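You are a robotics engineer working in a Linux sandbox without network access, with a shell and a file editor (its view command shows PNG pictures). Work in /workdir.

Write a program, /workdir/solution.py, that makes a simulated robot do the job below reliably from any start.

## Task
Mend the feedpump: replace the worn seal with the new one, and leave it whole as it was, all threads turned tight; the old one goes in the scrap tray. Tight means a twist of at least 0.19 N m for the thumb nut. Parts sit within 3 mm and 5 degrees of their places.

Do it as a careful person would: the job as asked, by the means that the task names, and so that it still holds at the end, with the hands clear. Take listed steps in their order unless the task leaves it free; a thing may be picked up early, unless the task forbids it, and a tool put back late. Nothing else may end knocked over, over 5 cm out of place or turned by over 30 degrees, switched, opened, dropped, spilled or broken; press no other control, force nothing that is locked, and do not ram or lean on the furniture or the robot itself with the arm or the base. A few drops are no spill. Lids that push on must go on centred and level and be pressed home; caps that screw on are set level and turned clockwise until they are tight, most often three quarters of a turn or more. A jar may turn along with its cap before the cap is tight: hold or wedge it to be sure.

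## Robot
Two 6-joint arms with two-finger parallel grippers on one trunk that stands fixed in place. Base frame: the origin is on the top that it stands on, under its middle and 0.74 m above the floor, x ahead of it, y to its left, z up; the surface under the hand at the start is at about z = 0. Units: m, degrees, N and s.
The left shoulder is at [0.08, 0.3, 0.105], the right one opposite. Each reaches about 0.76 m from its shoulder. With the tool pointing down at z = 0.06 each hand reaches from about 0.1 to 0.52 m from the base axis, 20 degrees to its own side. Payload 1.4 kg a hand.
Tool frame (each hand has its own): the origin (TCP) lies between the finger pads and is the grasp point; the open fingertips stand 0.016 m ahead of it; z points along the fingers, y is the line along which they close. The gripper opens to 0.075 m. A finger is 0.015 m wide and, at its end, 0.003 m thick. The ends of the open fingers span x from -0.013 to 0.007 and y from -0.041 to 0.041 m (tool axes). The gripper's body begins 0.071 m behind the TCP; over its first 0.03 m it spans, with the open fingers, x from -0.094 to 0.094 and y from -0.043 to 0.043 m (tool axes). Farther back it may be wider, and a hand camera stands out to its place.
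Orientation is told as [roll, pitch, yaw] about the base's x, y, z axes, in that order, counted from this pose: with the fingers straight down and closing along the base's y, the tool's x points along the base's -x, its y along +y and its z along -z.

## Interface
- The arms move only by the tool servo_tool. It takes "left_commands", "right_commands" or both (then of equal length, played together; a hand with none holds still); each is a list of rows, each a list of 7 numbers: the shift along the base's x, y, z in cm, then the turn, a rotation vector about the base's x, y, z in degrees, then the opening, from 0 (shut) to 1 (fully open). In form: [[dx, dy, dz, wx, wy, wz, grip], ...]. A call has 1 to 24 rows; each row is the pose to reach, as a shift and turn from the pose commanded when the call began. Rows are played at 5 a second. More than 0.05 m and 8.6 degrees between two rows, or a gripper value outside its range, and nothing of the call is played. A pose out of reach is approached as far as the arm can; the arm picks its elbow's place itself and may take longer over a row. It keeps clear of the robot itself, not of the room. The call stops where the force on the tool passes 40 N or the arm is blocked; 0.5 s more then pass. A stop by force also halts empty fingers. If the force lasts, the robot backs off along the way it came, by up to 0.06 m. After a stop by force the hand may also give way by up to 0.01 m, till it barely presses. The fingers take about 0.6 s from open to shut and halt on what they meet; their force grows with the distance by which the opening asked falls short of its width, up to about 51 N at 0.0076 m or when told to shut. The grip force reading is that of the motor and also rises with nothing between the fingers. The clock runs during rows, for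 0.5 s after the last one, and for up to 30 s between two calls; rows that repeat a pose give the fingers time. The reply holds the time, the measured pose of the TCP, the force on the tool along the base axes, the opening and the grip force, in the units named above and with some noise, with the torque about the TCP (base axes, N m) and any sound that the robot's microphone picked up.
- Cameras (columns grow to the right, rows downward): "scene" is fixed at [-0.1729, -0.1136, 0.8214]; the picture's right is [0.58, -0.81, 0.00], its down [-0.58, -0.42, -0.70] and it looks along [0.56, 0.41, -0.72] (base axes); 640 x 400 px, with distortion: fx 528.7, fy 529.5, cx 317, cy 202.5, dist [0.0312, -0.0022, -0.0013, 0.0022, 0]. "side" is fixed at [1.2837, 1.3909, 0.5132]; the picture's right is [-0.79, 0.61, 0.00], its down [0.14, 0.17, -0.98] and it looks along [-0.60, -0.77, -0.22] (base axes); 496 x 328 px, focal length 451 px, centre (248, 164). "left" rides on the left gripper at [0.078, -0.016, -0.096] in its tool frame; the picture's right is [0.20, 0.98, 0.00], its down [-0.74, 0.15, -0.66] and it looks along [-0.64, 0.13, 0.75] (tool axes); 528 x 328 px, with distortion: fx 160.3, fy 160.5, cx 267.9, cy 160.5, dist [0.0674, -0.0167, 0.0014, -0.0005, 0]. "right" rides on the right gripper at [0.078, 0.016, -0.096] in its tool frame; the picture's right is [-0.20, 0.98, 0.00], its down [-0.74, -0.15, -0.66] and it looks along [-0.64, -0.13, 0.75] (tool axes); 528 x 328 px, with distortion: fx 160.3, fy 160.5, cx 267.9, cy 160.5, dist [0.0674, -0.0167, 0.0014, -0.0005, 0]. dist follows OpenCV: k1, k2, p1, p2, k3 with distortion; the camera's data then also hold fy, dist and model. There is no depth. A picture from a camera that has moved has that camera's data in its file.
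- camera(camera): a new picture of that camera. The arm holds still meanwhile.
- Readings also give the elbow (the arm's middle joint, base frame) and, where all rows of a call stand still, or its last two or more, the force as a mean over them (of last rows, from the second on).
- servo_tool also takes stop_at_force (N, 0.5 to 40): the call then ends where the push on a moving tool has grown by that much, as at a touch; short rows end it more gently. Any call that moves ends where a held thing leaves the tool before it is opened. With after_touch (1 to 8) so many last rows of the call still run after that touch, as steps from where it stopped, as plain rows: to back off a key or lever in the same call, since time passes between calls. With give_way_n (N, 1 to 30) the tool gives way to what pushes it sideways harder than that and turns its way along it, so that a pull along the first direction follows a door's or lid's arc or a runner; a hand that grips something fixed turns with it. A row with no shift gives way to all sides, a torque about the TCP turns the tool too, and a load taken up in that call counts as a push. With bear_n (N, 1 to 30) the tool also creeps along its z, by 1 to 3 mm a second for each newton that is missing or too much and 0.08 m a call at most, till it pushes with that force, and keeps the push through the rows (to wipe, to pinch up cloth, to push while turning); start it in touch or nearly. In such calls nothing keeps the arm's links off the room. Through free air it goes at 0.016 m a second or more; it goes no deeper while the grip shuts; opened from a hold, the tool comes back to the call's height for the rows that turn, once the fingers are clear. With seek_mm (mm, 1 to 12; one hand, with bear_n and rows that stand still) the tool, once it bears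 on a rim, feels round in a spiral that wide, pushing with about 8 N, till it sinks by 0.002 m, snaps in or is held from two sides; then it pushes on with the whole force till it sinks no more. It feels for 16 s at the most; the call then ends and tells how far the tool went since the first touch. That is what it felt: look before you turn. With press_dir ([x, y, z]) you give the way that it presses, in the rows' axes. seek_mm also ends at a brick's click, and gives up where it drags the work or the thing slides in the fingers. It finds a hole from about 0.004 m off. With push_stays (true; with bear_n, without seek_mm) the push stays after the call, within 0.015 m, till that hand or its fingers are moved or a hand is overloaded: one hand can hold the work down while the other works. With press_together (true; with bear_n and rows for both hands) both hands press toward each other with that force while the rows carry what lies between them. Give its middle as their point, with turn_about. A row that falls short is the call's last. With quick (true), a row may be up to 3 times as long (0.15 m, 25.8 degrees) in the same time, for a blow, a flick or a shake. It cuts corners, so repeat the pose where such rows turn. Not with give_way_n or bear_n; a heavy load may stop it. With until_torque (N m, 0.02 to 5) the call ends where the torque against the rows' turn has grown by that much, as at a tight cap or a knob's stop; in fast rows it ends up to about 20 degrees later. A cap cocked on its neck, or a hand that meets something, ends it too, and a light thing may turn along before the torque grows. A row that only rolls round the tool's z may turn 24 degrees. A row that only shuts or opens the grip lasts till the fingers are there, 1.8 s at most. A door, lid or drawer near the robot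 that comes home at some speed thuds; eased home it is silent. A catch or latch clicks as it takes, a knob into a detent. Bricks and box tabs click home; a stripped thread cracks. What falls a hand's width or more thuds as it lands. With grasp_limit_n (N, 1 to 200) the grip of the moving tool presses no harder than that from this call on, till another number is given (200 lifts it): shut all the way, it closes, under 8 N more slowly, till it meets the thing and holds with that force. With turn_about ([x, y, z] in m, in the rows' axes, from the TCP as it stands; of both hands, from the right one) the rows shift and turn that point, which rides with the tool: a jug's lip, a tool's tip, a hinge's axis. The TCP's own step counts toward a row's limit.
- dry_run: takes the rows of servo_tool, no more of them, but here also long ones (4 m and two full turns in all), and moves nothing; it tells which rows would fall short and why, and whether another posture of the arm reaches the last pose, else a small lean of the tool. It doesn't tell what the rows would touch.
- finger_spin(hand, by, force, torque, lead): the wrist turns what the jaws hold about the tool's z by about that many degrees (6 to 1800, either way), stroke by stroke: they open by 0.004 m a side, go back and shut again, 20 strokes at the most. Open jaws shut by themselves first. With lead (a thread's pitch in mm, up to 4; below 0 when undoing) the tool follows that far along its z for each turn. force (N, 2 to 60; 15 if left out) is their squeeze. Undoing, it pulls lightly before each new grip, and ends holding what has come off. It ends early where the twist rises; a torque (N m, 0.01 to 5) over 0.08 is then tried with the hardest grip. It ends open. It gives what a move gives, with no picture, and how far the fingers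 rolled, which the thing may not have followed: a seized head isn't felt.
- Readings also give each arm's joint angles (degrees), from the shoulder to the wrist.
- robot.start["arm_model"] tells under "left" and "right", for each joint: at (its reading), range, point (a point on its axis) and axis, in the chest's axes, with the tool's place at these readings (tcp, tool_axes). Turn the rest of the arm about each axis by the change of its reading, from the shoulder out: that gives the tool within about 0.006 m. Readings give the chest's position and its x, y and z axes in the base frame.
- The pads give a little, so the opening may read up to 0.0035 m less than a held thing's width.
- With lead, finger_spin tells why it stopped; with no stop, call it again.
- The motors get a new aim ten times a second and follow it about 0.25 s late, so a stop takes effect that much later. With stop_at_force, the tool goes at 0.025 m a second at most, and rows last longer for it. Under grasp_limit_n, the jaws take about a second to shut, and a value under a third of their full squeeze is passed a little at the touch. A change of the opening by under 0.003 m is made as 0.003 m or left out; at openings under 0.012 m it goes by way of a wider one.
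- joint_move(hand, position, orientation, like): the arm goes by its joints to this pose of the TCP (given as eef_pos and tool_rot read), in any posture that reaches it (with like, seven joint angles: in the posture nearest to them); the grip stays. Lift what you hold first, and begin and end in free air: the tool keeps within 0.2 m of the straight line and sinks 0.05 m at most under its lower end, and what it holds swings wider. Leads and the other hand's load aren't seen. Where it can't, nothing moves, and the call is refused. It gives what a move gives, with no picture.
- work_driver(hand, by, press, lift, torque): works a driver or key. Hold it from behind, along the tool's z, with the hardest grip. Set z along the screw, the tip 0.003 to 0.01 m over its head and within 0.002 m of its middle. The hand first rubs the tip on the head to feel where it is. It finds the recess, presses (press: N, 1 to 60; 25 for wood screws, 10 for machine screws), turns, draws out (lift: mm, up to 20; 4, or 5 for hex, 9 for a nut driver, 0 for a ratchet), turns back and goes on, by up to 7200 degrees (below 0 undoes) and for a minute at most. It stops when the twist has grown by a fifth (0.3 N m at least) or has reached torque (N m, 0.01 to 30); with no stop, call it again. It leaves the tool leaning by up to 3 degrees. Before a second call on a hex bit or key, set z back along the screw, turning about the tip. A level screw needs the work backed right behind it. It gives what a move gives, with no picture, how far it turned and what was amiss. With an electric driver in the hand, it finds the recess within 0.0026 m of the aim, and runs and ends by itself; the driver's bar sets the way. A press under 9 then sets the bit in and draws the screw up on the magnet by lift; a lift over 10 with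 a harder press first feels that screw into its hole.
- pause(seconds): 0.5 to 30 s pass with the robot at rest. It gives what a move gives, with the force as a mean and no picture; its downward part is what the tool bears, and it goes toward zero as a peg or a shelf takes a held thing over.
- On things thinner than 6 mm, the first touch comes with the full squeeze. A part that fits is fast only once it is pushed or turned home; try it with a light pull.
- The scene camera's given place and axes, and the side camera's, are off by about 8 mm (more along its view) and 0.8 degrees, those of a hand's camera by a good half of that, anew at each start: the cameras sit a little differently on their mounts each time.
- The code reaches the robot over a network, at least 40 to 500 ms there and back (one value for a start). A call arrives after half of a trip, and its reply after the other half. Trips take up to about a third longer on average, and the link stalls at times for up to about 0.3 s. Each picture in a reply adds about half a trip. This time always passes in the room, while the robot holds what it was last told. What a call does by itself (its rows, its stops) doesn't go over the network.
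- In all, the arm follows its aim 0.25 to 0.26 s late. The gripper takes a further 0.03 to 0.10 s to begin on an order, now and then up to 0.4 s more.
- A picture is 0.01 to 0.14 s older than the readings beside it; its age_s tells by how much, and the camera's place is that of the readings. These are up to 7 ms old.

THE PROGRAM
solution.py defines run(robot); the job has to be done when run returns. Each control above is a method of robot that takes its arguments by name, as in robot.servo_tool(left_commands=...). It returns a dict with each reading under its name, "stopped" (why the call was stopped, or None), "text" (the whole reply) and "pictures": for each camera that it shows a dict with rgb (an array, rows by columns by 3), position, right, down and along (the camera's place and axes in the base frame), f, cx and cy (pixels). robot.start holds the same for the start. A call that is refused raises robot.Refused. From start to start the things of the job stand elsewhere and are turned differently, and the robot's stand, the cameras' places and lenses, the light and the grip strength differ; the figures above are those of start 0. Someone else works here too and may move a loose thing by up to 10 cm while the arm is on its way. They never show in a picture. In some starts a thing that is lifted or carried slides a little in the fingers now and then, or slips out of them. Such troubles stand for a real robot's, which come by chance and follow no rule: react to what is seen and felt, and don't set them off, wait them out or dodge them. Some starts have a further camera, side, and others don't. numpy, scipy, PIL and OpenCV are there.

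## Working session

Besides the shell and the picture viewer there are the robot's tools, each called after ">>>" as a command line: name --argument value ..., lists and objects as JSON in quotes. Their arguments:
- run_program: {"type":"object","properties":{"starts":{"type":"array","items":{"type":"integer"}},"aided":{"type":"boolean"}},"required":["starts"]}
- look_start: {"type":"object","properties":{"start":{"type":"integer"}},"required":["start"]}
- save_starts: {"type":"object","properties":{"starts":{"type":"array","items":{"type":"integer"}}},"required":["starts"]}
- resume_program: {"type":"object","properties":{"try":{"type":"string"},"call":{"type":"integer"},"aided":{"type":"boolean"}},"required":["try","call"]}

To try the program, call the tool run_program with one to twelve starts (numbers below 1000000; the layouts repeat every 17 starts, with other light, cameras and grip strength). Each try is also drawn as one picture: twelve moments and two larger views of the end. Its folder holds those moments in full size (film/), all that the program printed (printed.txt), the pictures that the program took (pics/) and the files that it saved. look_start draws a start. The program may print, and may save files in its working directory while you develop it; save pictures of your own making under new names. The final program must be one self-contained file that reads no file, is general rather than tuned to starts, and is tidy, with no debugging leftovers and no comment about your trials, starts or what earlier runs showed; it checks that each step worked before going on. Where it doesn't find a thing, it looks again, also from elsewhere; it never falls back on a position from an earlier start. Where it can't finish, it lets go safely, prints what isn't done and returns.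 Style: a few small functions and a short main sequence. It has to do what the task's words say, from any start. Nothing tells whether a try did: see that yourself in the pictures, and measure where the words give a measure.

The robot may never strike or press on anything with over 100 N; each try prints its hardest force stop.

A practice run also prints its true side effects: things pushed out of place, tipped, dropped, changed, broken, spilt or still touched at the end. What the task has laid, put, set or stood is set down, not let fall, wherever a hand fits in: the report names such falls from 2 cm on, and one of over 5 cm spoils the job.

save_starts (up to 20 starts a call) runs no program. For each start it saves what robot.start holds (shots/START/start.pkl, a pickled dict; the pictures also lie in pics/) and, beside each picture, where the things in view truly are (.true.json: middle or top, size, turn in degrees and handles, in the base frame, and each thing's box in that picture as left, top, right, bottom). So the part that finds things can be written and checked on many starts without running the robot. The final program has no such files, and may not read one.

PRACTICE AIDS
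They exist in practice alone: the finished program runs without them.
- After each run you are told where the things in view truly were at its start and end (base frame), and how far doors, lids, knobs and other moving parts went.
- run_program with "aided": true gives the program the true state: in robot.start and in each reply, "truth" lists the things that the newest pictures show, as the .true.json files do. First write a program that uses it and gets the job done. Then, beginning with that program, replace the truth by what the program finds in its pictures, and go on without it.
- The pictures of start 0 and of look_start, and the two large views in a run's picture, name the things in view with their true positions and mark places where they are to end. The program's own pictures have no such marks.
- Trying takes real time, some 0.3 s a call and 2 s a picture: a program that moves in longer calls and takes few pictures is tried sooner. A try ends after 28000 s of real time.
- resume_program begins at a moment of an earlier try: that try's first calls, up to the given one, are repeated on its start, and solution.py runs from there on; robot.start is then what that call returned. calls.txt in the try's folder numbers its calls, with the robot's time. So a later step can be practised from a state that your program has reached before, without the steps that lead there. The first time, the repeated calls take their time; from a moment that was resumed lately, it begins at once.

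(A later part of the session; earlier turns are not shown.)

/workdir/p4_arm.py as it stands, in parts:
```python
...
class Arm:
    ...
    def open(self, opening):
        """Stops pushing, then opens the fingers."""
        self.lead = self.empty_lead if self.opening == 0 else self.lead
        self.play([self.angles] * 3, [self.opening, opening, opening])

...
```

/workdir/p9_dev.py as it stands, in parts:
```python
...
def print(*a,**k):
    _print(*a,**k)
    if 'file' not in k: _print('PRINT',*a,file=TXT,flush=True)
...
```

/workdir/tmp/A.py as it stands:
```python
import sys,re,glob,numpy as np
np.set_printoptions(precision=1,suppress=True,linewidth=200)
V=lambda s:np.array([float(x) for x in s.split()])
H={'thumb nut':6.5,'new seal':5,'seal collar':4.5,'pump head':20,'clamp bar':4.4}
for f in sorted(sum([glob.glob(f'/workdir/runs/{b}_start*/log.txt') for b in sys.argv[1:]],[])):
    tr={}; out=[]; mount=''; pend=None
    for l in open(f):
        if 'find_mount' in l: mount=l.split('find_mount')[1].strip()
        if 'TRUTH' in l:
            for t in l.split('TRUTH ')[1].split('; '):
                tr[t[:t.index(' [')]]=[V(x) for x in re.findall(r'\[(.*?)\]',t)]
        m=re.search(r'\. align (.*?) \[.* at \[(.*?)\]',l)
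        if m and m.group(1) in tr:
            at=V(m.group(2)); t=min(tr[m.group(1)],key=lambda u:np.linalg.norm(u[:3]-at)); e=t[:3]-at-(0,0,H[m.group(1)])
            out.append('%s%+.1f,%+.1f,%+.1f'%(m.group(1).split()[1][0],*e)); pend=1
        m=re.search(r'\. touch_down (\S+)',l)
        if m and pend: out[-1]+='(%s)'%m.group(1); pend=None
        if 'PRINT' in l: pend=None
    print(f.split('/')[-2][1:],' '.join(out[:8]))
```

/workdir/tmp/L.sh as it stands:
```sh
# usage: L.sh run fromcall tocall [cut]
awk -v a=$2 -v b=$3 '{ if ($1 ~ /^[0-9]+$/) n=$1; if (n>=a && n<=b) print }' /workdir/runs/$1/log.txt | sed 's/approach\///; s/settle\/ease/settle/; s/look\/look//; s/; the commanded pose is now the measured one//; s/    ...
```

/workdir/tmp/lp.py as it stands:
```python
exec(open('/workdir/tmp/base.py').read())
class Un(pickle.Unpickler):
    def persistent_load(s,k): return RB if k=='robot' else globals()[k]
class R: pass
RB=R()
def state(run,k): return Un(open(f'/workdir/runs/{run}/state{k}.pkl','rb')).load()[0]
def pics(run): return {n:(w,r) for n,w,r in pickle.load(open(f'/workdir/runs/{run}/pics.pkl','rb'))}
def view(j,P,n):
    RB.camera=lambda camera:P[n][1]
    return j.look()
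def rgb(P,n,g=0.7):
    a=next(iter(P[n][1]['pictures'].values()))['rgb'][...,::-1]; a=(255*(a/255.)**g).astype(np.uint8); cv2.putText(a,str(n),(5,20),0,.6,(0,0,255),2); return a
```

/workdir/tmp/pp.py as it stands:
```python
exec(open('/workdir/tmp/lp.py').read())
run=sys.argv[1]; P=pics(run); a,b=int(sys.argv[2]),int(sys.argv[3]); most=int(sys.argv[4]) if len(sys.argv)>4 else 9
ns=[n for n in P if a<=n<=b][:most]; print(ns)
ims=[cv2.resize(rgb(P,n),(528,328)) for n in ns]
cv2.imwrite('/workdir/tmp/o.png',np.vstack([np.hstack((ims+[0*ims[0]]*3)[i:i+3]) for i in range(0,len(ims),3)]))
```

View /workdir/runs/022_start51/film.png

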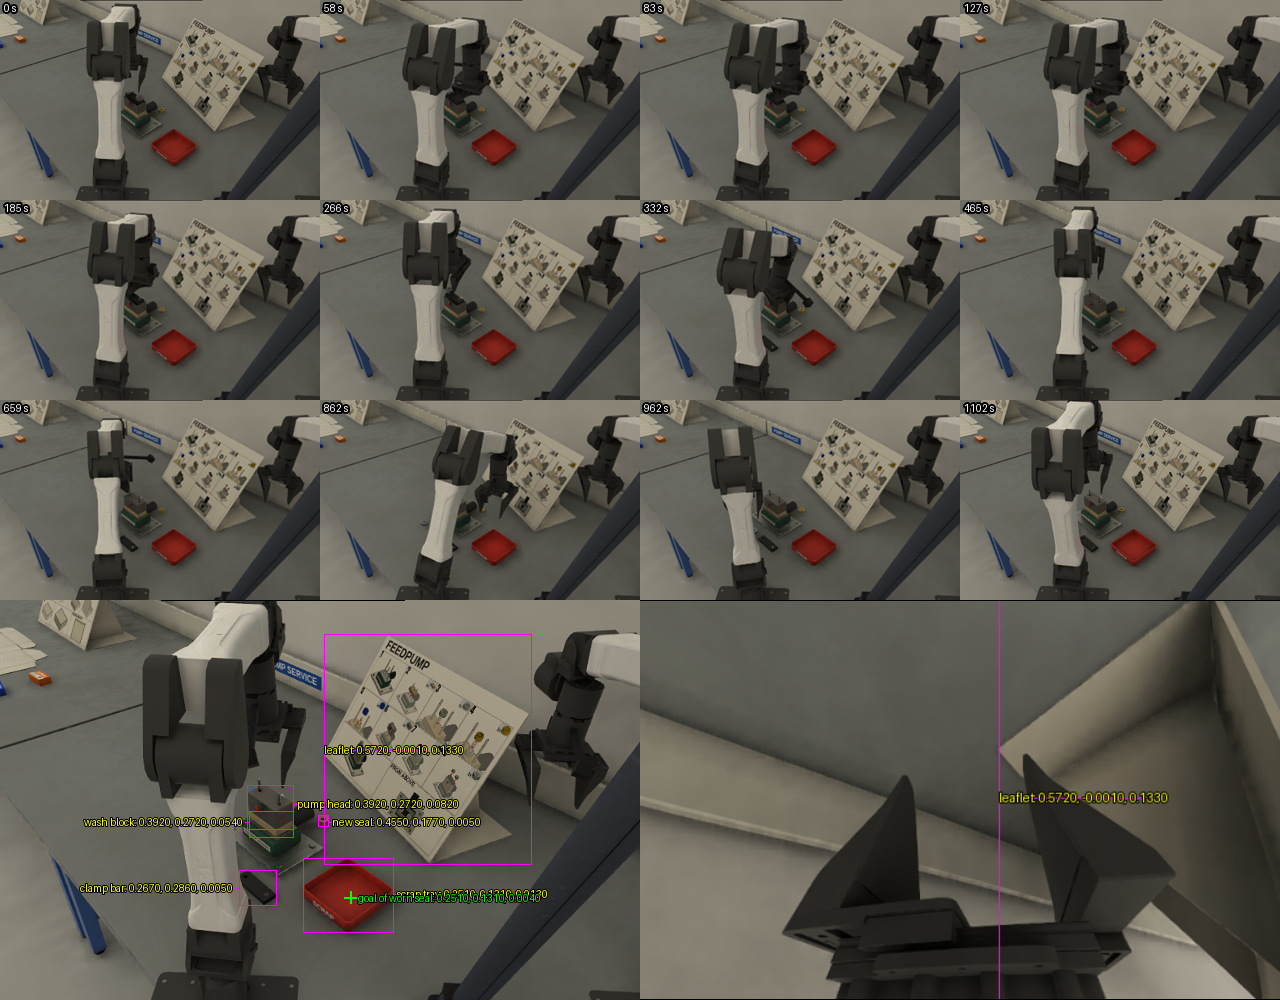

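```bash
cd /workdir; sh tmp/L.sh 022_start40 37 53 170 'fit_pump|\. settle|lookouts/travel'; sh tmp/L.sh 022_start40 211 228 170 'fit_pump|\. settle|lookouts/travel'; sh tmp/L.sh 022_start62 107 116 170 'fit_pump|\. settle'
```

```text
37 t136 unscrew/grasp/settle [ 27.6 -0.9 137.8][-0. 0.1 15.1] F [1 0 0] w38.5 g0 
38 t137 unscrew/grasp/hold/shut [ 27.8 1. 137.9][ 0.4 0.1 14.9] F [1 0 0] w24.5 g55 
 . hold thumb nut part in tool [ 0.1 -0. 20.5]
39 t140 unscrew/ease [ 28.8 0.3 147.3][-0. -0.1 15. ] F [0 0 0] w24.5 g55 
40 t141 lift/move [ 29.2 0.1 155.5][ 0.1 -0.1 14.9] F [-1 0 -2] w24.5 g55 
 . free_spot [ -40. -100. 0.][ 0. 0. 150.]
41 t143 set_down/bring/travel/move [ 30. -0.3 166.9][ 0.1 -0.1 14.8] F [-4 2 -4] w24.5 g55 
42 t147 set_down/bring/travel [-19.9 -76.1 114.5][ 0.5 -0.5 108.3] F [-1 0 0] w0.0 g38 stopped in row 21 (left hand): the held thing left the tool ['heard: thud', 'stoppe
PRINT take off the thumb nut: stopped in row 21 (left hand): the held thing left the tool
43 t149 recover/open [-19.6 -75.9 114.8][ 0.5 -0.5 108.2] F [-1 0 0] w38.0 g0 
44 t150 recover/open [-19.5 -75.8 114.8][ 0.5 -0.5 108.1] F [0 0 1] w49.0 g0 
45 t152 recover/rise/move [-17.9 -76.8 135. ][ 0.3 -0.1 108.1] F [-2 1 -2] w49.0 g0 
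47 PIC recover/hunt/lookouts/ | TRUTH thumb nut [-21.2 -69.3 7. 55. 0. ] [-28.3 -0. 117. 0. 0. ]
51 PIC recover/hunt/lookouts/ 
53 PIC recover/hunt/lookouts/ 
 . hunt thumb nut [0.0, 0.25, 0.57, 0.57, 0.37, 0.0] [-17.2 -69.5 0. ][ 0. 0. 127.6]
==== step 2 take off the thumb nut call 53 cpu 31
211 PIC pick_up/ 
 . check pump head True [0.81, 0.81, 0.81] [ -23.7 -179.3 -2. ][0. 0. 0.5]
212 t552 pick_up/ease [ 7.4 -178.7 15.3][ -0. -20.3 -179.7] F [-1 0 0] w52.2 g0 
213 t553 pick_up/hold/shut [ 7.5 -178.7 15.4][ 0.2 -20.4 -179.7] F [1 1 1] w39.8 g55 
 . hold pump head part in tool [-23.2 0. 27.2]
214 t554 pick_up/lift/move [ 22.6 -184. 22.5][ 1.5 -16.6 179.9] F [ 0 0 -6] w39.8 g55 
215 t557 pick_up/lift/settle [ 19.5 -181.3 27.6][ 0.8 -17.4 -179.9] F [ 0 -1 -5] w39.8 g56 
216 t560 pick_up/lift/settle [ 8.7 -179.4 34.4][ 0.7 -20. -179.8] F [ 0 0 -5] w39.8 g55 
217 t562 put_on/bring/travel [ -7.5 -69.1 137.6][ -2.9 -22.4 -178.8] F [0 1 0] w0.0 g42 stopped in row 5 (left hand): the held thing left the tool ['stopped in row 5 (lef
PRINT fit the pump head: stopped in row 5 (left hand): the held thing left the tool
218 t564 recover/open [ -7.5 -69. 137.6][ -2.9 -22.4 -178.8] F [ 0 -1 -1] w52.5 g0 
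219 t565 recover/open [ -7.6 -69.1 137.6][ -2.9 -22.4 -178.8] F [-1 0 0] w68.5 g0 
220 t567 recover/rise/move [ -6.6 -69.3 161. ][ -3. -22.5 -178.8] F [-1 1 -1] w68.5 g0 
222 PIC recover/hunt/lookouts/ | TRUTH pump head [ -41. -124.5 20. 9. 0. ]; clamp bar [-119.5 -94. 5. -8. 0. ]
224 PIC recover/hunt/lookouts/ 
226 PIC recover/hunt/lookouts/ | TRUTH worn seal [198. 2.8 9. -15. 0. ]
 . hunt pump head [0.8, 0.3, 0.0, 0.34, 0.41, 0.71] [ -38.9 -124.9 0. ][0. 0. 8.9]
227 t590 pick_up/travel [ -5.3 -117.7 71.9][ 0.5 -19.3 -172.2] F [3 1 1] w52.5 g0 
228 t593 pick_up/settle [ -6.3 -119.7 71.1][ 0.2 -19.8 -171.3] F [-1 0 0] w52.5 g0 
107 t330 grasp/settle [33.2 0.7 83.1][ -0.3 -20.1 179.7] F [-1 0 0] w51.8 g0 
108 t331 grasp/hold/shut [32.5 0.3 83.2][ -0.3 -20.1 -180. ] F [-1 0 1] w39.8 g58 
 . hold pump head part in tool [-23.3 -0. 30.9]
109 t334 lift/move [ 33.3 0.3 149. ][ 0.2 -19.7 179.9] F [-2 0 -2] w0.0 g45 stopped in row 10 (left hand): the held thing left the tool ['stopped in row 10 (left hand): t
PRINT take off the pump head: stopped in row 10 (left hand): the held thing left the tool
110 t335 recover/open [ 33.2 0.3 148.7][ 0.2 -19.7 179.9] F [0 0 0] w52.4 g0 
111 t336 recover/grasp/travel [ 33.6 -0.6 132.2][ 0.6 -19.6 179.8] F [ 2 -1 1] w52.4 g0 
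112 t339 recover/grasp/settle [ 32.8 -0.3 132. ][ 0.4 -19.9 179.8] F [1 0 0] w52.4 g0 
113 PIC recover/grasp/see_pump/ | TRUTH pump head [ 0. -0. 82. -1. 0.]
114 t344 recover/grasp/settle [32.1 0.8 83.3][ -0.3 -20.4 -179.7] F [0 2 0] w52.4 g0 
115 t346 recover/grasp/hold/shut [32. -0.5 83.5][ -0.1 -20.2 -179.9] F [-1 0 -1] w39.8 g59 
 . hold pump head part in tool [-22.6 0. 31.1]
116 t349 recover/lift/move [ 35. -4.6 184.1][ 1.4 -18.8 179.6] F [-2 1 -6] w39.8 g59 
```

```bash
cd /workdir; sh tmp/L.sh 022_start40 421 448 190 'fit_pump|\. settle|lookouts/travel'; python3 tmp/pp.py 022_start40 425 450 6
```

```text
421 t1052 pick_up/drag_clear/rise/move [ -14.1 -131.3 38.7][ 0.4 -19.4 158.1] F [-1 -2 -3] w0.0 g42 
422 t1054 pick_up/travel/move [ -14.1 -131.4 48.4][ 0.5 -19.7 158.2] F [ 0 -1 -1] w38.0 g0 
423 t1055 pick_up/travel [ -14.4 -131.7 44.8][ 0.9 -0.6 157.9] F [-3 -2 -1] w38.0 g0 
424 t1058 pick_up/settle [ -15.1 -130.7 43.6][ 0.1 0.1 157.7] F [0 0 0] w38.0 g0 
425 PIC pick_up/look_at/ | TRUTH thumb nut [-21.2 -72.1 7. 55. 0. ] [-27.6 -0.7 117. -22. 0. ]
 . check thumb nut False [0.8, 0.8, 0.8] [ -15.2 -130.5 0. ][ 0. 0. 127.6]
427 PIC pick_up/look_at/hunt/lookouts/ 
429 PIC pick_up/look_at/hunt/lookouts/ 
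 . hunt thumb nut [0.6, 0.6, 0.0, 0.31, 0.46, 0.0] [-17.1 -72.5 0. ][ 0. 0. 143.7]
430 t1072 pick_up/travel [-19.8 -81.9 58.9][ 0.3 -23.7 84.4] F [ 0 -1 1] w38.0 g0 
431 t1073 pick_up/travel/move [-19.8 -81.7 51.5][ 0.9 -23.9 84.2] F [0 1 2] w38.0 g0 
432 t1076 pick_up/settle [-18.2 -78.8 46.5][ 0.1 -24.1 83.8] F [-2 -1 1] w38.0 g0 
433 PIC pick_up/look_at/ 
 . check thumb nut True [0.55, 0.55, 0.55] [-18.9 -74.2 0. ][ 0. 0. 143.7]
434 t1081 pick_up/touch_down/ease [-19.8 -78.9 14.7][ 0.1 -24.7 84.1] F [ 0 -1 2] w38.0 g0 
 . touch_down -2.5
435 PIC pick_up/ 
 . check thumb nut True [0.68, 0.68, 0.68] [-19.1 -71.5 -2.5][ 0. 0. 143.7]
436 t1085 pick_up/ease [-19.8 -78.3 15. ][ 0. -24.3 84. ] F [0 0 0] w38.0 g0 
437 t1086 pick_up/hold/shut [-20.7 -78. 15.4][ 0.1 -24.4 84.2] F [2 1 2] w35.0 g55 
438 t1087 pick_up/hold/open [-20.9 -78.3 15.5][ 0.1 -24.4 84.3] F [-1 0 0] w38.0 g0 
PRINT fit a thumb nut: the fingers missed the thumb nut
439 t1089 recover/open [-20.9 -78.2 15.5][ 0.1 -24.4 84.3] F [0 0 0] w50.0 g0 
440 t1090 recover/rise/move [-18.2 -79.2 34.9][ -0.7 -24. 84.6] F [ 1 0 -1] w50.0 g0 
441 t1093 pick_up/travel/move [-19. -79. 45.7][ -0.6 -24.1 84.5] F [-1 1 -2] w38.0 g0 
442 t1094 pick_up/travel [-19.2 -77.9 45.4][ -0.4 -24.2 84.1] F [2 0 0] w38.0 g0 
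443 t1097 pick_up/settle [-19.5 -78.5 44.8][ -0.2 -24. 83.8] F [-1 0 0] w38.0 g0 
444 PIC pick_up/look_at/ 
 . check thumb nut True [0.5, 0.5, 0.5] [-18.9 -74.5 0. ][ 0. 0. 143.7]
445 t1102 pick_up/touch_down/ease [-20.9 -79.7 14.8][ 0.4 -24.3 83.6] F [ 1 -1 2] w37.7 g0 
 . touch_down -2.4
446 PIC pick_up/ 
 . check thumb nut True [0.7, 0.7, 0.7] [-19. -71.7 -2.4][ 0. 0. 143.7]
447 t1106 pick_up/ease [-20.3 -78.5 14.7][ 0.3 -24.1 83.6] F [-1 0 1] w37.7 g0 
448 t1107 pick_up/hold/shut [-20.9 -78.1 15.1][ 0.4 -24.2 83.7] F [0 1 1] w35.0 g55 
[425, 427, 429, 433, 435, 444]
```

View /workdir/tmp/o.png

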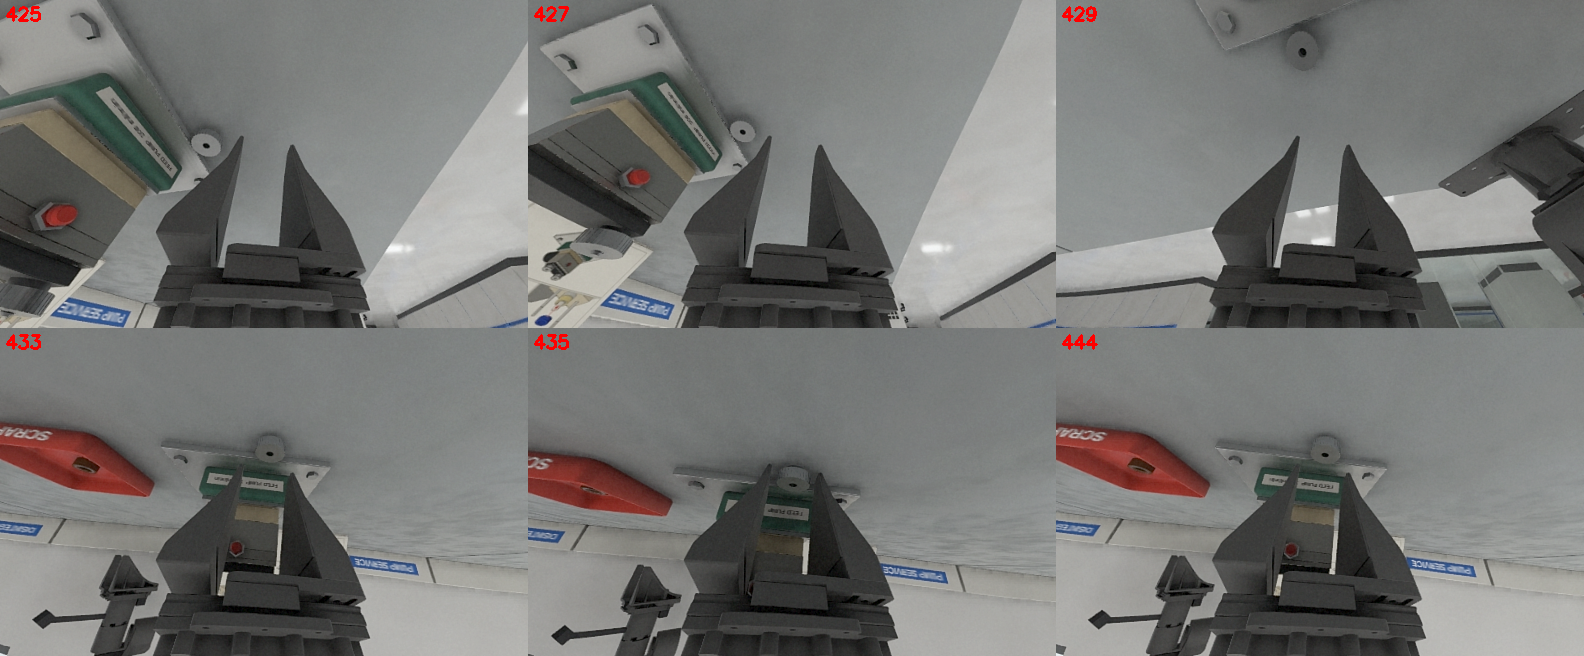

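```bash
cd /workdir; cat > tmp/t1.py <<'E'
exec(open('/workdir/tmp/lp.py').read())
P=pics('022_start5')
for n in (97,109):
    t=P[n][1]['truth']; t=t['things'] if isinstance(t,dict) else t
    for x in t:
        if 'bar' in x['name'] or 'nut' in x['name']: print(x)
ims=[rgb(P,n) for n in (97,99,101,103,105,109)]
cv2.imwrite('/workdir/tmp/o.png',np.vstack([np.hstack(ims[i:i+3]) for i in (0,3)]))
E
python3 tmp/t1.py; sh tmp/L.sh 022_start24 143 156 170 'fit_pump|\. settle'; sh tmp/L.sh 022_start66 172 186 190 'fit_pump'; sh tmp/L.sh 022_start40 330 353 150 'fit_pump|\. settle|PIC'
```

```text
{'name': 'clamp bar', 'centre': [0.32, 0.203, 0.126], 'size': [0.078, 0.026, 0.009], 'yaw': -135.0, 'tilt': 41, 'foot_top_z': [0.114, 0.137]}
{'name': 'thumb nut', 'centre': [0.295, 0.315, 0.007], 'size': [0.026, 0.026, 0.013], 'yaw': -69.0, 'tilt': 0, 'foot_top_z': [0.0, 0.013]}
{'name': 'thumb nut', 'centre': [0.251, 0.274, 0.007], 'size': [0.026, 0.026, 0.013], 'yaw': -17.0, 'tilt': 0, 'foot_top_z': [0.0, 0.013]}
{'name': 'clamp bar', 'centre': [0.148, 0.362, 0.005], 'size': [0.078, 0.026, 0.009], 'yaw': -147.0, 'tilt': 180, 'foot_top_z': [0.0, 0.009]}
{'name': 'thumb nut', 'centre': [0.295, 0.315, 0.007], 'size': [0.026, 0.026, 0.013], 'yaw': -69.0, 'tilt': 0, 'foot_top_z': [0.0, 0.013]}
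{'name': 'thumb nut', 'centre': [0.251, 0.274, 0.007], 'size': [0.026, 0.026, 0.013], 'yaw': -17.0, 'tilt': 0, 'foot_top_z': [0.0, 0.013]}
143 t427 scrap/lift/move [ -0.5 0.7 122. ][ 0.3 0.3 165.2] F [-2 0 -3] w19.3 g52 
144 t430 scrap/lift/settle [ 0.3 1.2 126.8][ -0.3 -0.1 165. ] F [0 0 0] w19.3 g52 
145 t431 scrap/travel/move [ -1.9 2.5 173.9][ -2.8 -2.8 165.3] F [ 1 0 -1] w19.3 g52 
146 t435 scrap/travel [198.8 10. 99.4][-0.7 -0.4 90.7] F [ 1 -2 1] w19.3 g52 
147 PIC scrap/look_at/ | TRUTH worn seal [202.9 4.9 80. -74. 0. ]
 . check scrap tray True [0.65, 0.86, 0.85, 0.86] [199. 5.6 3. ][ 0. 0. -0.]
148 t437 scrap/set_down/bring/travel [201.2 9.5 51.9][-0.7 -0.8 90.5] F [1 0 1] w19.3 g52 
149 t438 scrap/set_down/bring/travel/move [201.1 8.6 41.2][-0.7 -0.5 90.5] F [0 0 1] w19.3 g52 
 . bring [] [ 1. -0. 20.]
150 t441 scrap/set_down/settle [199. 6.8 30.7][-0.1 -0.1 90. ] F [0 0 0] w19.3 g52 
151 t445 scrap/set_down/touch_down/ease [200. 9.1 28.1][-0.9 -1.1 90.1] F [ 0 -1 9] w19.3 g52 
 . touch_down 8.1
PRINT scrap the worn seal: the worn seal would not stand there
152 t447 recover/lift/move [199.7 8. 41.7][-0.8 -0.4 90. ] F [-1 3 -2] w19.3 g52 
153 t450 recover/lift/settle [199. 9.8 46. ][-1. -1. 90.3] F [0 1 0] w19.3 g52 
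 . free_spot [ 0. -160. 0.][ 0. 0. 45.]
154 t453 recover/set_down/bring/travel/move [199.1 8.3 94.6][-0.9 -0.6 90.1] F [-1 1 -3] w19.3 g52 
155 t458 recover/set_down/bring/travel [ -5.4 -159. 127.4][ -0.7 -1.2 -150.6] F [-1 0 0] w19.3 g52 
156 t459 recover/set_down/bring/travel/move [ -1. -161.4 40.3][ -0.2 -0.9 -150.3] F [-1 1 2] w19.3 g52 
 . bring [] [ 1. -0. 20.]
172 t494 put_on/align/settle [ -0.9 -0.9 116.3][ 0.2 0. 165.2] F [-2 0 -1] w19.2 g57 
 . settle lead [-0.4 -0.1 -0. -0.5 1.4 -0.1] miss [-1.1 0.4 -0.1 0.1 -0.1 -0. ]
173 PIC put_on/align/see_pump/ | TRUTH new seal [ -2. 1. 103. 151. 1.]
174 t498 put_on/align/settle [ -1.4 -1.8 116.4][ 0.4 -0.3 165.2] F [-2 0 0] w19.2 g57 
175 t501 put_on/align/settle [ -1.3 -1.8 116.4][ 0.5 -0.2 165.2] F [-2 2 0] w19.2 g57 
176 t504 put_on/align/settle [ -0.7 -1.5 116.2][ 0.6 -0.4 165.1] F [-2 3 1] w19.2 g57 
177 t507 put_on/align/settle [ -0.5 -1.4 116.2][ 0.3 -0.3 165.3] F [-3 2 0] w19.2 g57 
 . settle lead [-0.7 0.1 -0.1 -0.1 3.3 -0.4] miss [-1.1 0.9 -0.1 0.4 0.2 0.1]
178 PIC put_on/align/see_pump/ | TRUTH new seal [ -2. 1. 102. 151. 1.]
179 t511 put_on/align/settle [ -0.4 -1.8 116.4][ 0.1 -0.2 165.2] F [-4 4 1] w19.2 g56 
180 t513 put_on/align/settle [ -0.4 -1.7 116.2][ 0.3 -0.4 165.4] F [-4 2 0] w19.2 g58 
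PRINT fit the new seal: something is in the hand's way
181 t514 recover/lift/move [ -1.9 -2.7 129.6][ 0.7 -0.5 165.5] F [-2 -3 -3] w19.2 g57 
 . free_spot [-120. 0. 0.][ 0. 0. -15.]
182 t516 recover/set_down/bring/travel/move [ -1. -2.7 196.9][ -2.5 -8.1 165.7] F [3 2 1] w19.2 g57 
183 t518 recover/set_down/bring/travel [-112.4 -3.6 72.8][ 0.1 0.3 135.7] F [-3 -7 -1] w19.2 g57 
184 t520 recover/set_down/bring/travel/move [-118.3 -1.1 41.8][ 0.3 -0.7 135.4] F [0 0 2] w19.2 g57 
 . bring [0.55, 0.46] [-1.1 -0.1 18.1]
185 t522 recover/set_down/settle [-117.9 -1.1 28.7][ -0.2 -0. 135.3] F [-2 -2 0] w19.2 g56 
 . settle lead [ 0.1 0.3 -0.3 0. 0. 0.1] miss [-0.2 -1.4 0.6 -0. 0. 0.1]
186 t526 recover/set_down/touch_down/ease [-121.9 0.1 21.4][ 0.1 -0.9 135.3] F [0 0 5] w19.2 g57 
 . touch_down 3.3
 . align thumb nut [0.68, 0.78] in tool [ 1.9 -0. 16.1] at [-28.5 0.5 129.8][ 0.1 0.3 59.9]
331 t826 put_on/ease [-28. -0.2 142.1][ -1.8 -0.8 -120.2] F [1 0 4] w24.5 g55 
332 t829 put_on/align/settle [-28.7 -0.5 146.1][ -0.9 -0.9 -120.6] F [ 0 -1 -1] w24.5 g55 
333 t832 put_on/align/settle [-29.2 -1.7 145.7][ -0.5 -1.2 -119.8] F [ 1 -1 0] w24.5 g55 
335 t836 put_on/align/settle [-28.2 -1.5 144.2][ -0.2 -1.1 -119.8] F [ 0 1 -1] w24.5 g55 
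337 t841 put_on/align/settle [-29.8 -1.5 144.3][ -0.9 -1.2 -120. ] F [-1 0 -1] w24.5 g55 
338 t844 put_on/align/settle [-27.7 -1.9 145. ][ -0.7 -1.2 -120.1] F [1 0 0] w24.5 g55 
 . align thumb nut [0.66, 0.79] in tool [ 2. -0. 16.1] at [-28.1 0.4 128.8][ 0.5 -0.1 59.7]
340 t848 put_on/ease [-30.1 -0.1 141.9][ -1.3 -1. -120.3] F [-2 1 0] w24.5 g55 
341 t851 put_on/align/settle [-28.5 -1.1 145. ][ -0.3 -1.4 -120.2] F [ 0 0 -1] w24.5 g55 
343 t856 put_on/align/settle [-29.3 -1.8 145.9][ -0.3 -1.4 -120. ] F [1 0 1] w24.5 g55 
 . align thumb nut [0.66, 0.81] in tool [ 2.2 0.1 15.9] at [-29. 0.5 129.7][-0.1 0.1 60. ]
345 t860 put_on/ease [-28.1 0. 141.8][ -1.2 -1. -120.1] F [-1 0 2] w24.5 g55 
346 t863 put_on/align/settle [-27.4 -1.2 144.4][ -0.5 -1.2 -119.9] F [ 2 0 -1] w24.5 g55 
347 t866 put_on/align/settle [-29.8 -1.6 144.9][ -0.4 -1.3 -120.4] F [ 0 -1 0] w24.5 g55 
349 t870 put_on/align/settle [-29.9 -1.8 144.2][ -0.7 -1.5 -119.5] F [2 0 0] w24.5 g55 
350 t873 put_on/align/settle [-28. -2.2 145.4][ -0.5 -1.5 -120. ] F [ 2 -1 1] w24.5 g56 
 . align thumb nut [0.66, 0.83] in tool [ 2.3 0. 15.8] at [-29.1 -0.4 129.8][ 0.1 0.2 60. ]
352 t878 put_on/ease [-28.2 -1.4 142.1][ -2. -0.9 -120.3] F [0 0 2] w24.5 g55 
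PRINT fit a thumb nut: the thumb nut did not go on
353 t880 recover/lift/move [-28.7 -1. 159.3][ -2.2 -0.7 -120.3] F [-3 0 -2] w24.5 g55 
 . free_spot [ 40. -100. 0.][ 0. 0. 30.]
```

View /workdir/tmp/o.png

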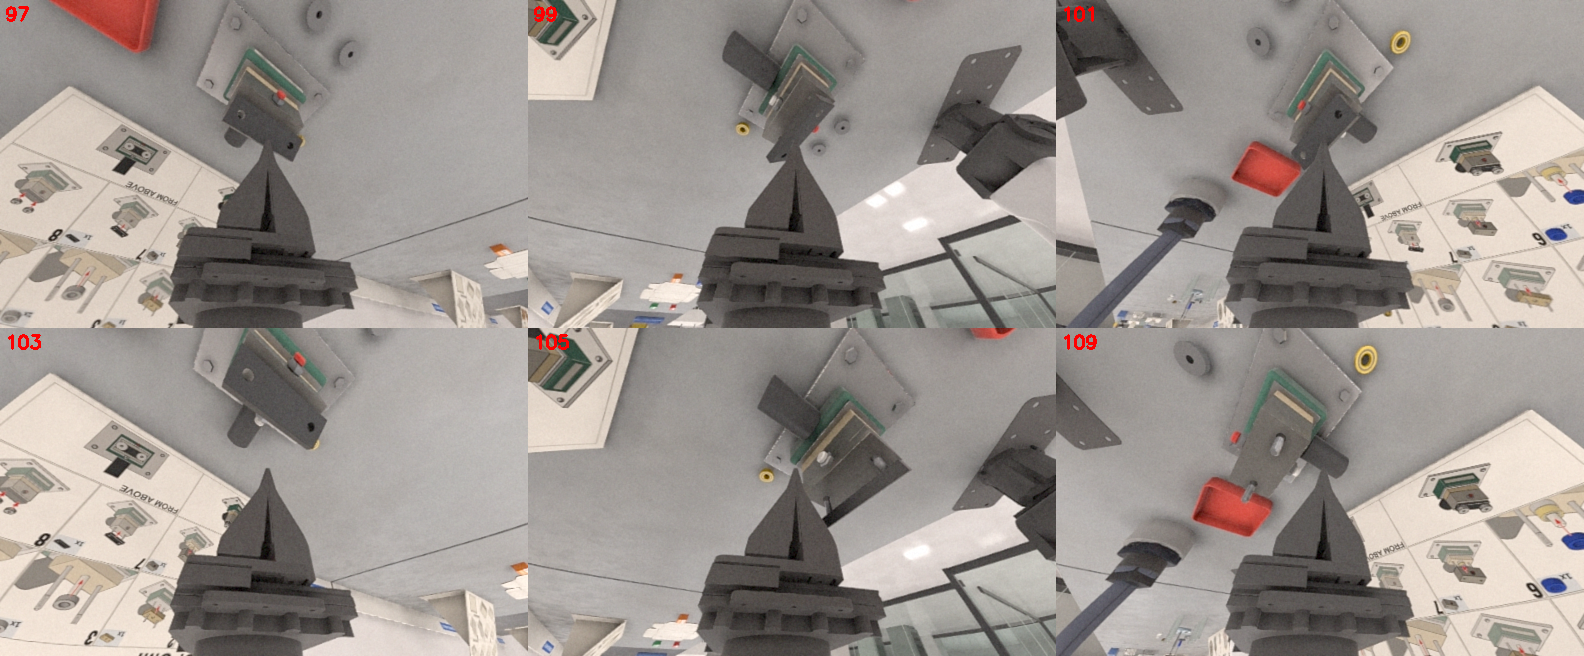

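```bash
cd /workdir; sh tmp/L.sh 022_start40 312 380 150 '\. settle|align/settle|travel|fit_pump|touch_down|rise|open'; python3 tmp/A.py 022 | tail -32
```

```text
312 PIC put_on/align/see_pump/ | TRUTH thumb nut [-20.5 -70. 7. 55. 0. ] [-30.4 0.7 134. 36. 0. ]
314 PIC put_on/align/see_pump/ | TRUTH thumb nut [-20.5 -70. 7. 55. 0. ] [-29.7 0. 135. 37. 1. ]
316 PIC put_on/align/see_pump/ | TRUTH thumb nut [-20.5 -70. 7. 55. 0. ] [-29.7 0. 136. 37. 1. ]
318 PIC put_on/align/see_pump/ | TRUTH thumb nut [-20.5 -70. 7. 55. 0. ] [-29. -0.7 136. 37. 1. ]
 . align thumb nut [0.66, 0.81] in tool [ 1.7 0. 16.4] at [-28.9 -0.3 129.5][ 0.3 0.1 60.1]
319 t795 put_on/ease [-30. -0.1 142.3][ -1.3 -0.3 -119.9] F [0 0 2] w24.5 g55 
323 PIC put_on/align/see_pump/ | TRUTH thumb nut [-20.5 -70. 7. 55. 0. ] [-29. 0.7 135. 37. 1. ]
 . align thumb nut [0.66, 0.77] in tool [ 1.8 -0. 16.3] at [-28.8 0.8 129.1][ 0.1 -0.4 60.1]
324 t808 put_on/ease [-29.1 -0.5 142.1][ -1.3 -0.5 -119.9] F [-1 -1 0] w24.5 g55 
327 PIC put_on/align/see_pump/ | TRUTH thumb nut [-20.5 -70. 7. 55. 0. ] [-29. 0.7 136. 36. 1. ]
330 PIC put_on/align/see_pump/ | TRUTH thumb nut [-20.5 -70. 7. 55. 0. ] [-28.3 -0. 136. 37. 1. ]
 . align thumb nut [0.68, 0.78] in tool [ 1.9 -0. 16.1] at [-28.5 0.5 129.8][ 0.1 0.3 59.9]
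331 t826 put_on/ease [-28. -0.2 142.1][ -1.8 -0.8 -120.2] F [1 0 4] w24.5 g55 
334 PIC put_on/align/see_pump/ | TRUTH thumb nut [-20.5 -70. 7. 55. 0. ] [-30.4 -0.7 136. 37. 1. ]
336 PIC put_on/align/see_pump/ | TRUTH thumb nut [-20.5 -70. 7. 55. 0. ] [-29. -0.7 134. 37. 1. ]
339 PIC put_on/align/see_pump/ | TRUTH thumb nut [-20.5 -70. 7. 55. 0. ] [-28.3 -0. 135. 37. 1. ]
 . align thumb nut [0.66, 0.79] in tool [ 2. -0. 16.1] at [-28.1 0.4 128.8][ 0.5 -0.1 59.7]
340 t848 put_on/ease [-30.1 -0.1 141.9][ -1.3 -1. -120.3] F [-2 1 0] w24.5 g55 
342 PIC put_on/align/see_pump/ | TRUTH thumb nut [-20.5 -70. 7. 55. 0. ] [-29.7 0. 135. 37. 1. ]
344 PIC put_on/align/see_pump/ | TRUTH thumb nut [-20.5 -70. 7. 55. 0. ] [-29.7 0. 136. 37. 1. ]
 . align thumb nut [0.66, 0.81] in tool [ 2.2 0.1 15.9] at [-29. 0.5 129.7][-0.1 0.1 60. ]
345 t860 put_on/ease [-28.1 0. 141.8][ -1.2 -1. -120.1] F [-1 0 2] w24.5 g55 
348 PIC put_on/align/see_pump/ | TRUTH thumb nut [-20.5 -70. 7. 55. 0. ] [-31.1 0. 135. 37. 1. ]
351 PIC put_on/align/see_pump/ | TRUTH thumb nut [-20.5 -70. 7. 55. 0. ] [-29. -0.7 136. 37. 2. ]
 . align thumb nut [0.66, 0.83] in tool [ 2.3 0. 15.8] at [-29.1 -0.4 129.8][ 0.1 0.2 60. ]
352 t878 put_on/ease [-28.2 -1.4 142.1][ -2. -0.9 -120.3] F [0 0 2] w24.5 g55 
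PRINT fit a thumb nut: the thumb nut did not go on
353 t880 recover/lift/move [-28.7 -1. 159.3][ -2.2 -0.7 -120.3] F [-3 0 -2] w24.5 g55 
 . free_spot [ 40. -100. 0.][ 0. 0. 30.]
 . bring [] [ 2.3 0. 16.1]
357 t888 recover/set_down/settle [ 38.4 -101. 25.7][ -0.8 -1.6 -150.4] F [-1 0 -1] w24.5 g55 
363 t900 pick_up/settle [ 38.5 -98.7 43.2][ -0.2 0.1 -150.1] F [ 1 0 -1] w37.5 g0 
364 PIC pick_up/look_at/ | TRUTH thumb nut [ 33.9 -100.4 7. 8. 0. ] [-20.5 -70. 7. 55. 0. ]
 . check thumb nut True [0.62, 0.62, 0.62] [ 37.2 -98.9 0. ][ 0. 0. 30.1]
366 PIC pick_up/ 
 . check thumb nut True [0.73, 0.73, 0.73] [ 36.1 -99.6 -1.3][ 0. 0. 30.1]
367 t908 pick_up/ease [ 36.7 -98.7 15.2][ -0. 0.2 -149.9] F [0 1 0] w37.5 g0 
368 t910 pick_up/hold/shut [ 36.9 -98.8 15.5][ -0. 0.1 -149.9] F [0 0 1] w24.5 g55 
 . hold thumb nut part in tool [-1.1 -0. 16.9]
369 t911 pick_up/lift/move [ 39.7 -100.7 30.8][ 0.6 0.6 -149.8] F [ 0 0 -2] w24.5 g55 
 . bring [] [-1.1 -0. 16.9]
375 PIC put_on/align/see_pump/ | TRUTH thumb nut [-20.5 -70. 7. 55. 0. ] [-29.7 1.4 136. 38. 1. ]
377 PIC put_on/align/see_pump/ | TRUTH thumb nut [-20.5 -70. 7. 55. 0. ] [-28.3 -0. 136. 38. 1. ]
 . align thumb nut [0.66, 0.79] in tool [ 0.3 -0. 16.8] at [-28.6 0.2 129.5][ 0.3 0.1 59.9]
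378 t931 put_on/ease [-26.8 -0.9 136.3][ 0.2 -0.1 -120.1] F [-2 0 -1] w24.5 g55 
22_start1 s+0.9,-0.3,+1.1(-0.4) c-0.3,-0.8,+0.3(-0.4) h-0.1,+0.0,+0.0(-0.2) b+0.0,-0.9,+0.3(-0.2) n-0.3,-1.1,-0.5(-0.9) n-0.1,-0.7,+0.4(-0.9)
22_start24 s+1.5,-1.8,+0.3(-0.2) c+0.7,+0.1,+0.5(-0.2) h+0.8,+0.2,+0.1(-0.1) b+1.4,+0.4,+0.7(-0.7) n+1.3,+0.2,-0.3(-0.3) n+0.4,+0.4,-0.4(-0.9)
22_start40 s+0.7,-0.9,+0.4(-0.5) c+0.9,-0.4,+0.8(-0.8) h+0.0,-1.3,+0.3 h-0.7,-0.6,+0.1(-0.0) b+0.6,-0.3,+0.8(-0.6) n-0.1,-0.4,+0.0 n-0.2,-0.1,-0.6 n+0.2,-0.5,-0.3
22_start5 s+0.7,-0.6,-0.2(0.1) c+0.9,-0.8,+1.0(-0.8) h+0.9,-1.0,+0.3(-0.6)
22_start51 
22_start53 s+0.5,-0.1,+0.8(-0.3) c-0.2,-0.5,+0.7(-1.0) h+0.5,+0.3,-0.5(-0.0) b+0.4,+0.2,+1.0(-0.8) n+0.5,+0.5,+1.0(-1.3) n+0.8,-0.1,+0.1(-0.7)
22_start54 s-0.3,-0.5,-0.7(0.3) c-0.5,+0.3,+0.5(0.1) h+0.0,+0.0,-0.2(-0.5) b+0.9,+0.6,+1.0(-1.2) n-0.2,+0.3,+0.3(-0.6) n-0.1,+0.1,+0.5(-0.8)
22_start55 s+1.1,+0.0,+0.8(-0.7) c+0.7,-0.8,+0.0(-0.4) h+0.7,+0.0,-0.1(-0.4) b+0.8,+0.2,+0.6(-0.8) n+0.9,+0.3,+1.1(-1.7) n+1.6,-0.4,+0.3(-1.1)
22_start59 s-0.2,-0.5,+0.0(0.4) c-0.4,+0.1,+0.5(-0.3) h+0.9,+0.2,+0.0(-0.3) b+1.0,+0.1,+0.5(-0.0) n+0.1,-0.7,+0.2(-0.7) n+0.5,+1.0,+0.5(-0.9)
22_start62 s+0.7,+0.1,-0.2(-0.2) c-0.2,+0.2,+0.2(-0.4) h+0.6,+0.7,+0.2(-0.2) b-0.2,-0.1,+0.7(-0.5) n+0.9,+0.3,+0.7(-1.3) n+0.0,+0.8,+0.0(-1.1)
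22_start64 s-0.1,-0.3,+0.7(-0.6) c-0.6,-0.6,+0.0(-0.5) h-0.1,-0.5,-1.1(1.4) b+0.0,-0.1,+0.3(-0.2) n-0.7,-1.0,+0.4(-0.9) n+0.2,-0.7,-0.4(-1.0)
22_start66 s-1.0,+0.1,-1.0(1.2) c-0.9,+0.7,-0.8(0.8) h+0.5,-0.7,+0.0(0.6) b+1.3,+0.4,+1.4 b+1.2,+0.3,+1.8(-1.1) n+0.5,+1.6,+0.0(0.4) n-1.1,+0.6,-1.0 n-0.1,+1.0,+0.0(-0.0)
```

```bash
cd /workdir; cat tmp/x1.py; cat tmp/A.py | head -30
```

```text
def experiment(j):
    j.begin(); nut=j.nuts[0]; j.take(nut); arm=j.arm; rng=np.random.default_rng(1)
    def ramp(goal,rows,amp,fade):
        a,b=arm.aim,arm.angles_for(goal)
        arm.play([a+(b-a)*(k+1)/rows+amp*SHAKE*(-1)**k for k in range(rows)]+[b+amp*SHAKE*(1-k/fade)*(-1)**k for k in range(fade+1)])
    for trial in range(40):
        seat=inv(j.pump.at)@j.best_turn(nut,j.pump.at@nut.seat,j.grip,9)[0]; over=raised(seat,nut.post+3-seat[2,3])
        if trial%8==0: j.align(nut,over)
        else: arm.settle(arm.leaned(j.pump.at@over@j.grip),1.2)
        if trial%4==0: a=rng.uniform(0,6.3); x,y=1.3*np.cos(a),1.3*np.sin(a)
        G=lambda d:arm.leaned(j.pump.at@pose((x,y,-d))@over@j.grip)
        s='ABCD'[(trial+trial//4)%4]
        if s=='A': arm.ease(G(10),pace=5)
        if s=='B': arm.ease(G(4.5)); arm.ease(G(10))
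        if s=='C': ramp(G(10),12,1.0,8)
        if s=='D': ramp(G(10),12,1.4,8)
        h=j.held_at(); log('TRIAL',s,'%d'%(h[2,3]-nut.post<-3.5),np.round([x,y],1),rel(h))
        if j.slipped(): return
        arm.rise(nut.post+12-h[2,3])
    arm.look()
experiment(job)
import sys,re,glob,numpy as np
np.set_printoptions(precision=1,suppress=True,linewidth=200)
V=lambda s:np.array([float(x) for x in s.split()])
H={'thumb nut':6.5,'new seal':5,'seal collar':4.5,'pump head':20,'clamp bar':4.4}
for f in sorted(sum([glob.glob(f'/workdir/runs/{b}_start*/log.txt') for b in sys.argv[1:]],[])):
    tr={}; out=[]; mount=''; pend=None
    for l in open(f):
        if 'find_mount' in l: mount=l.split('find_mount')[1].strip()
        if 'TRUTH' in l:
            for t in l.split('TRUTH ')[1].split('; '):
                tr[t[:t.index(' [')]]=[V(x) for x in re.findall(r'\[(.*?)\]',t)]
        m=re.search(r'\. align (.*?) \[.* at \[(.*?)\]',l)
        if m and m.group(1) in tr:
            at=V(m.group(2)); t=min(tr[m.group(1)],key=lambda u:np.linalg.norm(u[:3]-at)); e=t[:3]-at-(0,0,H[m.group(1)])
            out.append('%s%+.1f,%+.1f,%+.1f'%(m.group(1).split()[1][0],*e)); pend=1
        m=re.search(r'\. touch_down (\S+)',l)
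        if m and pend: out[-1]+='(%s)'%m.group(1); pend=None
        if 'PRINT' in l: pend=None
    print(f.split('/')[-2][1:],' '.join(out[:8]))
```

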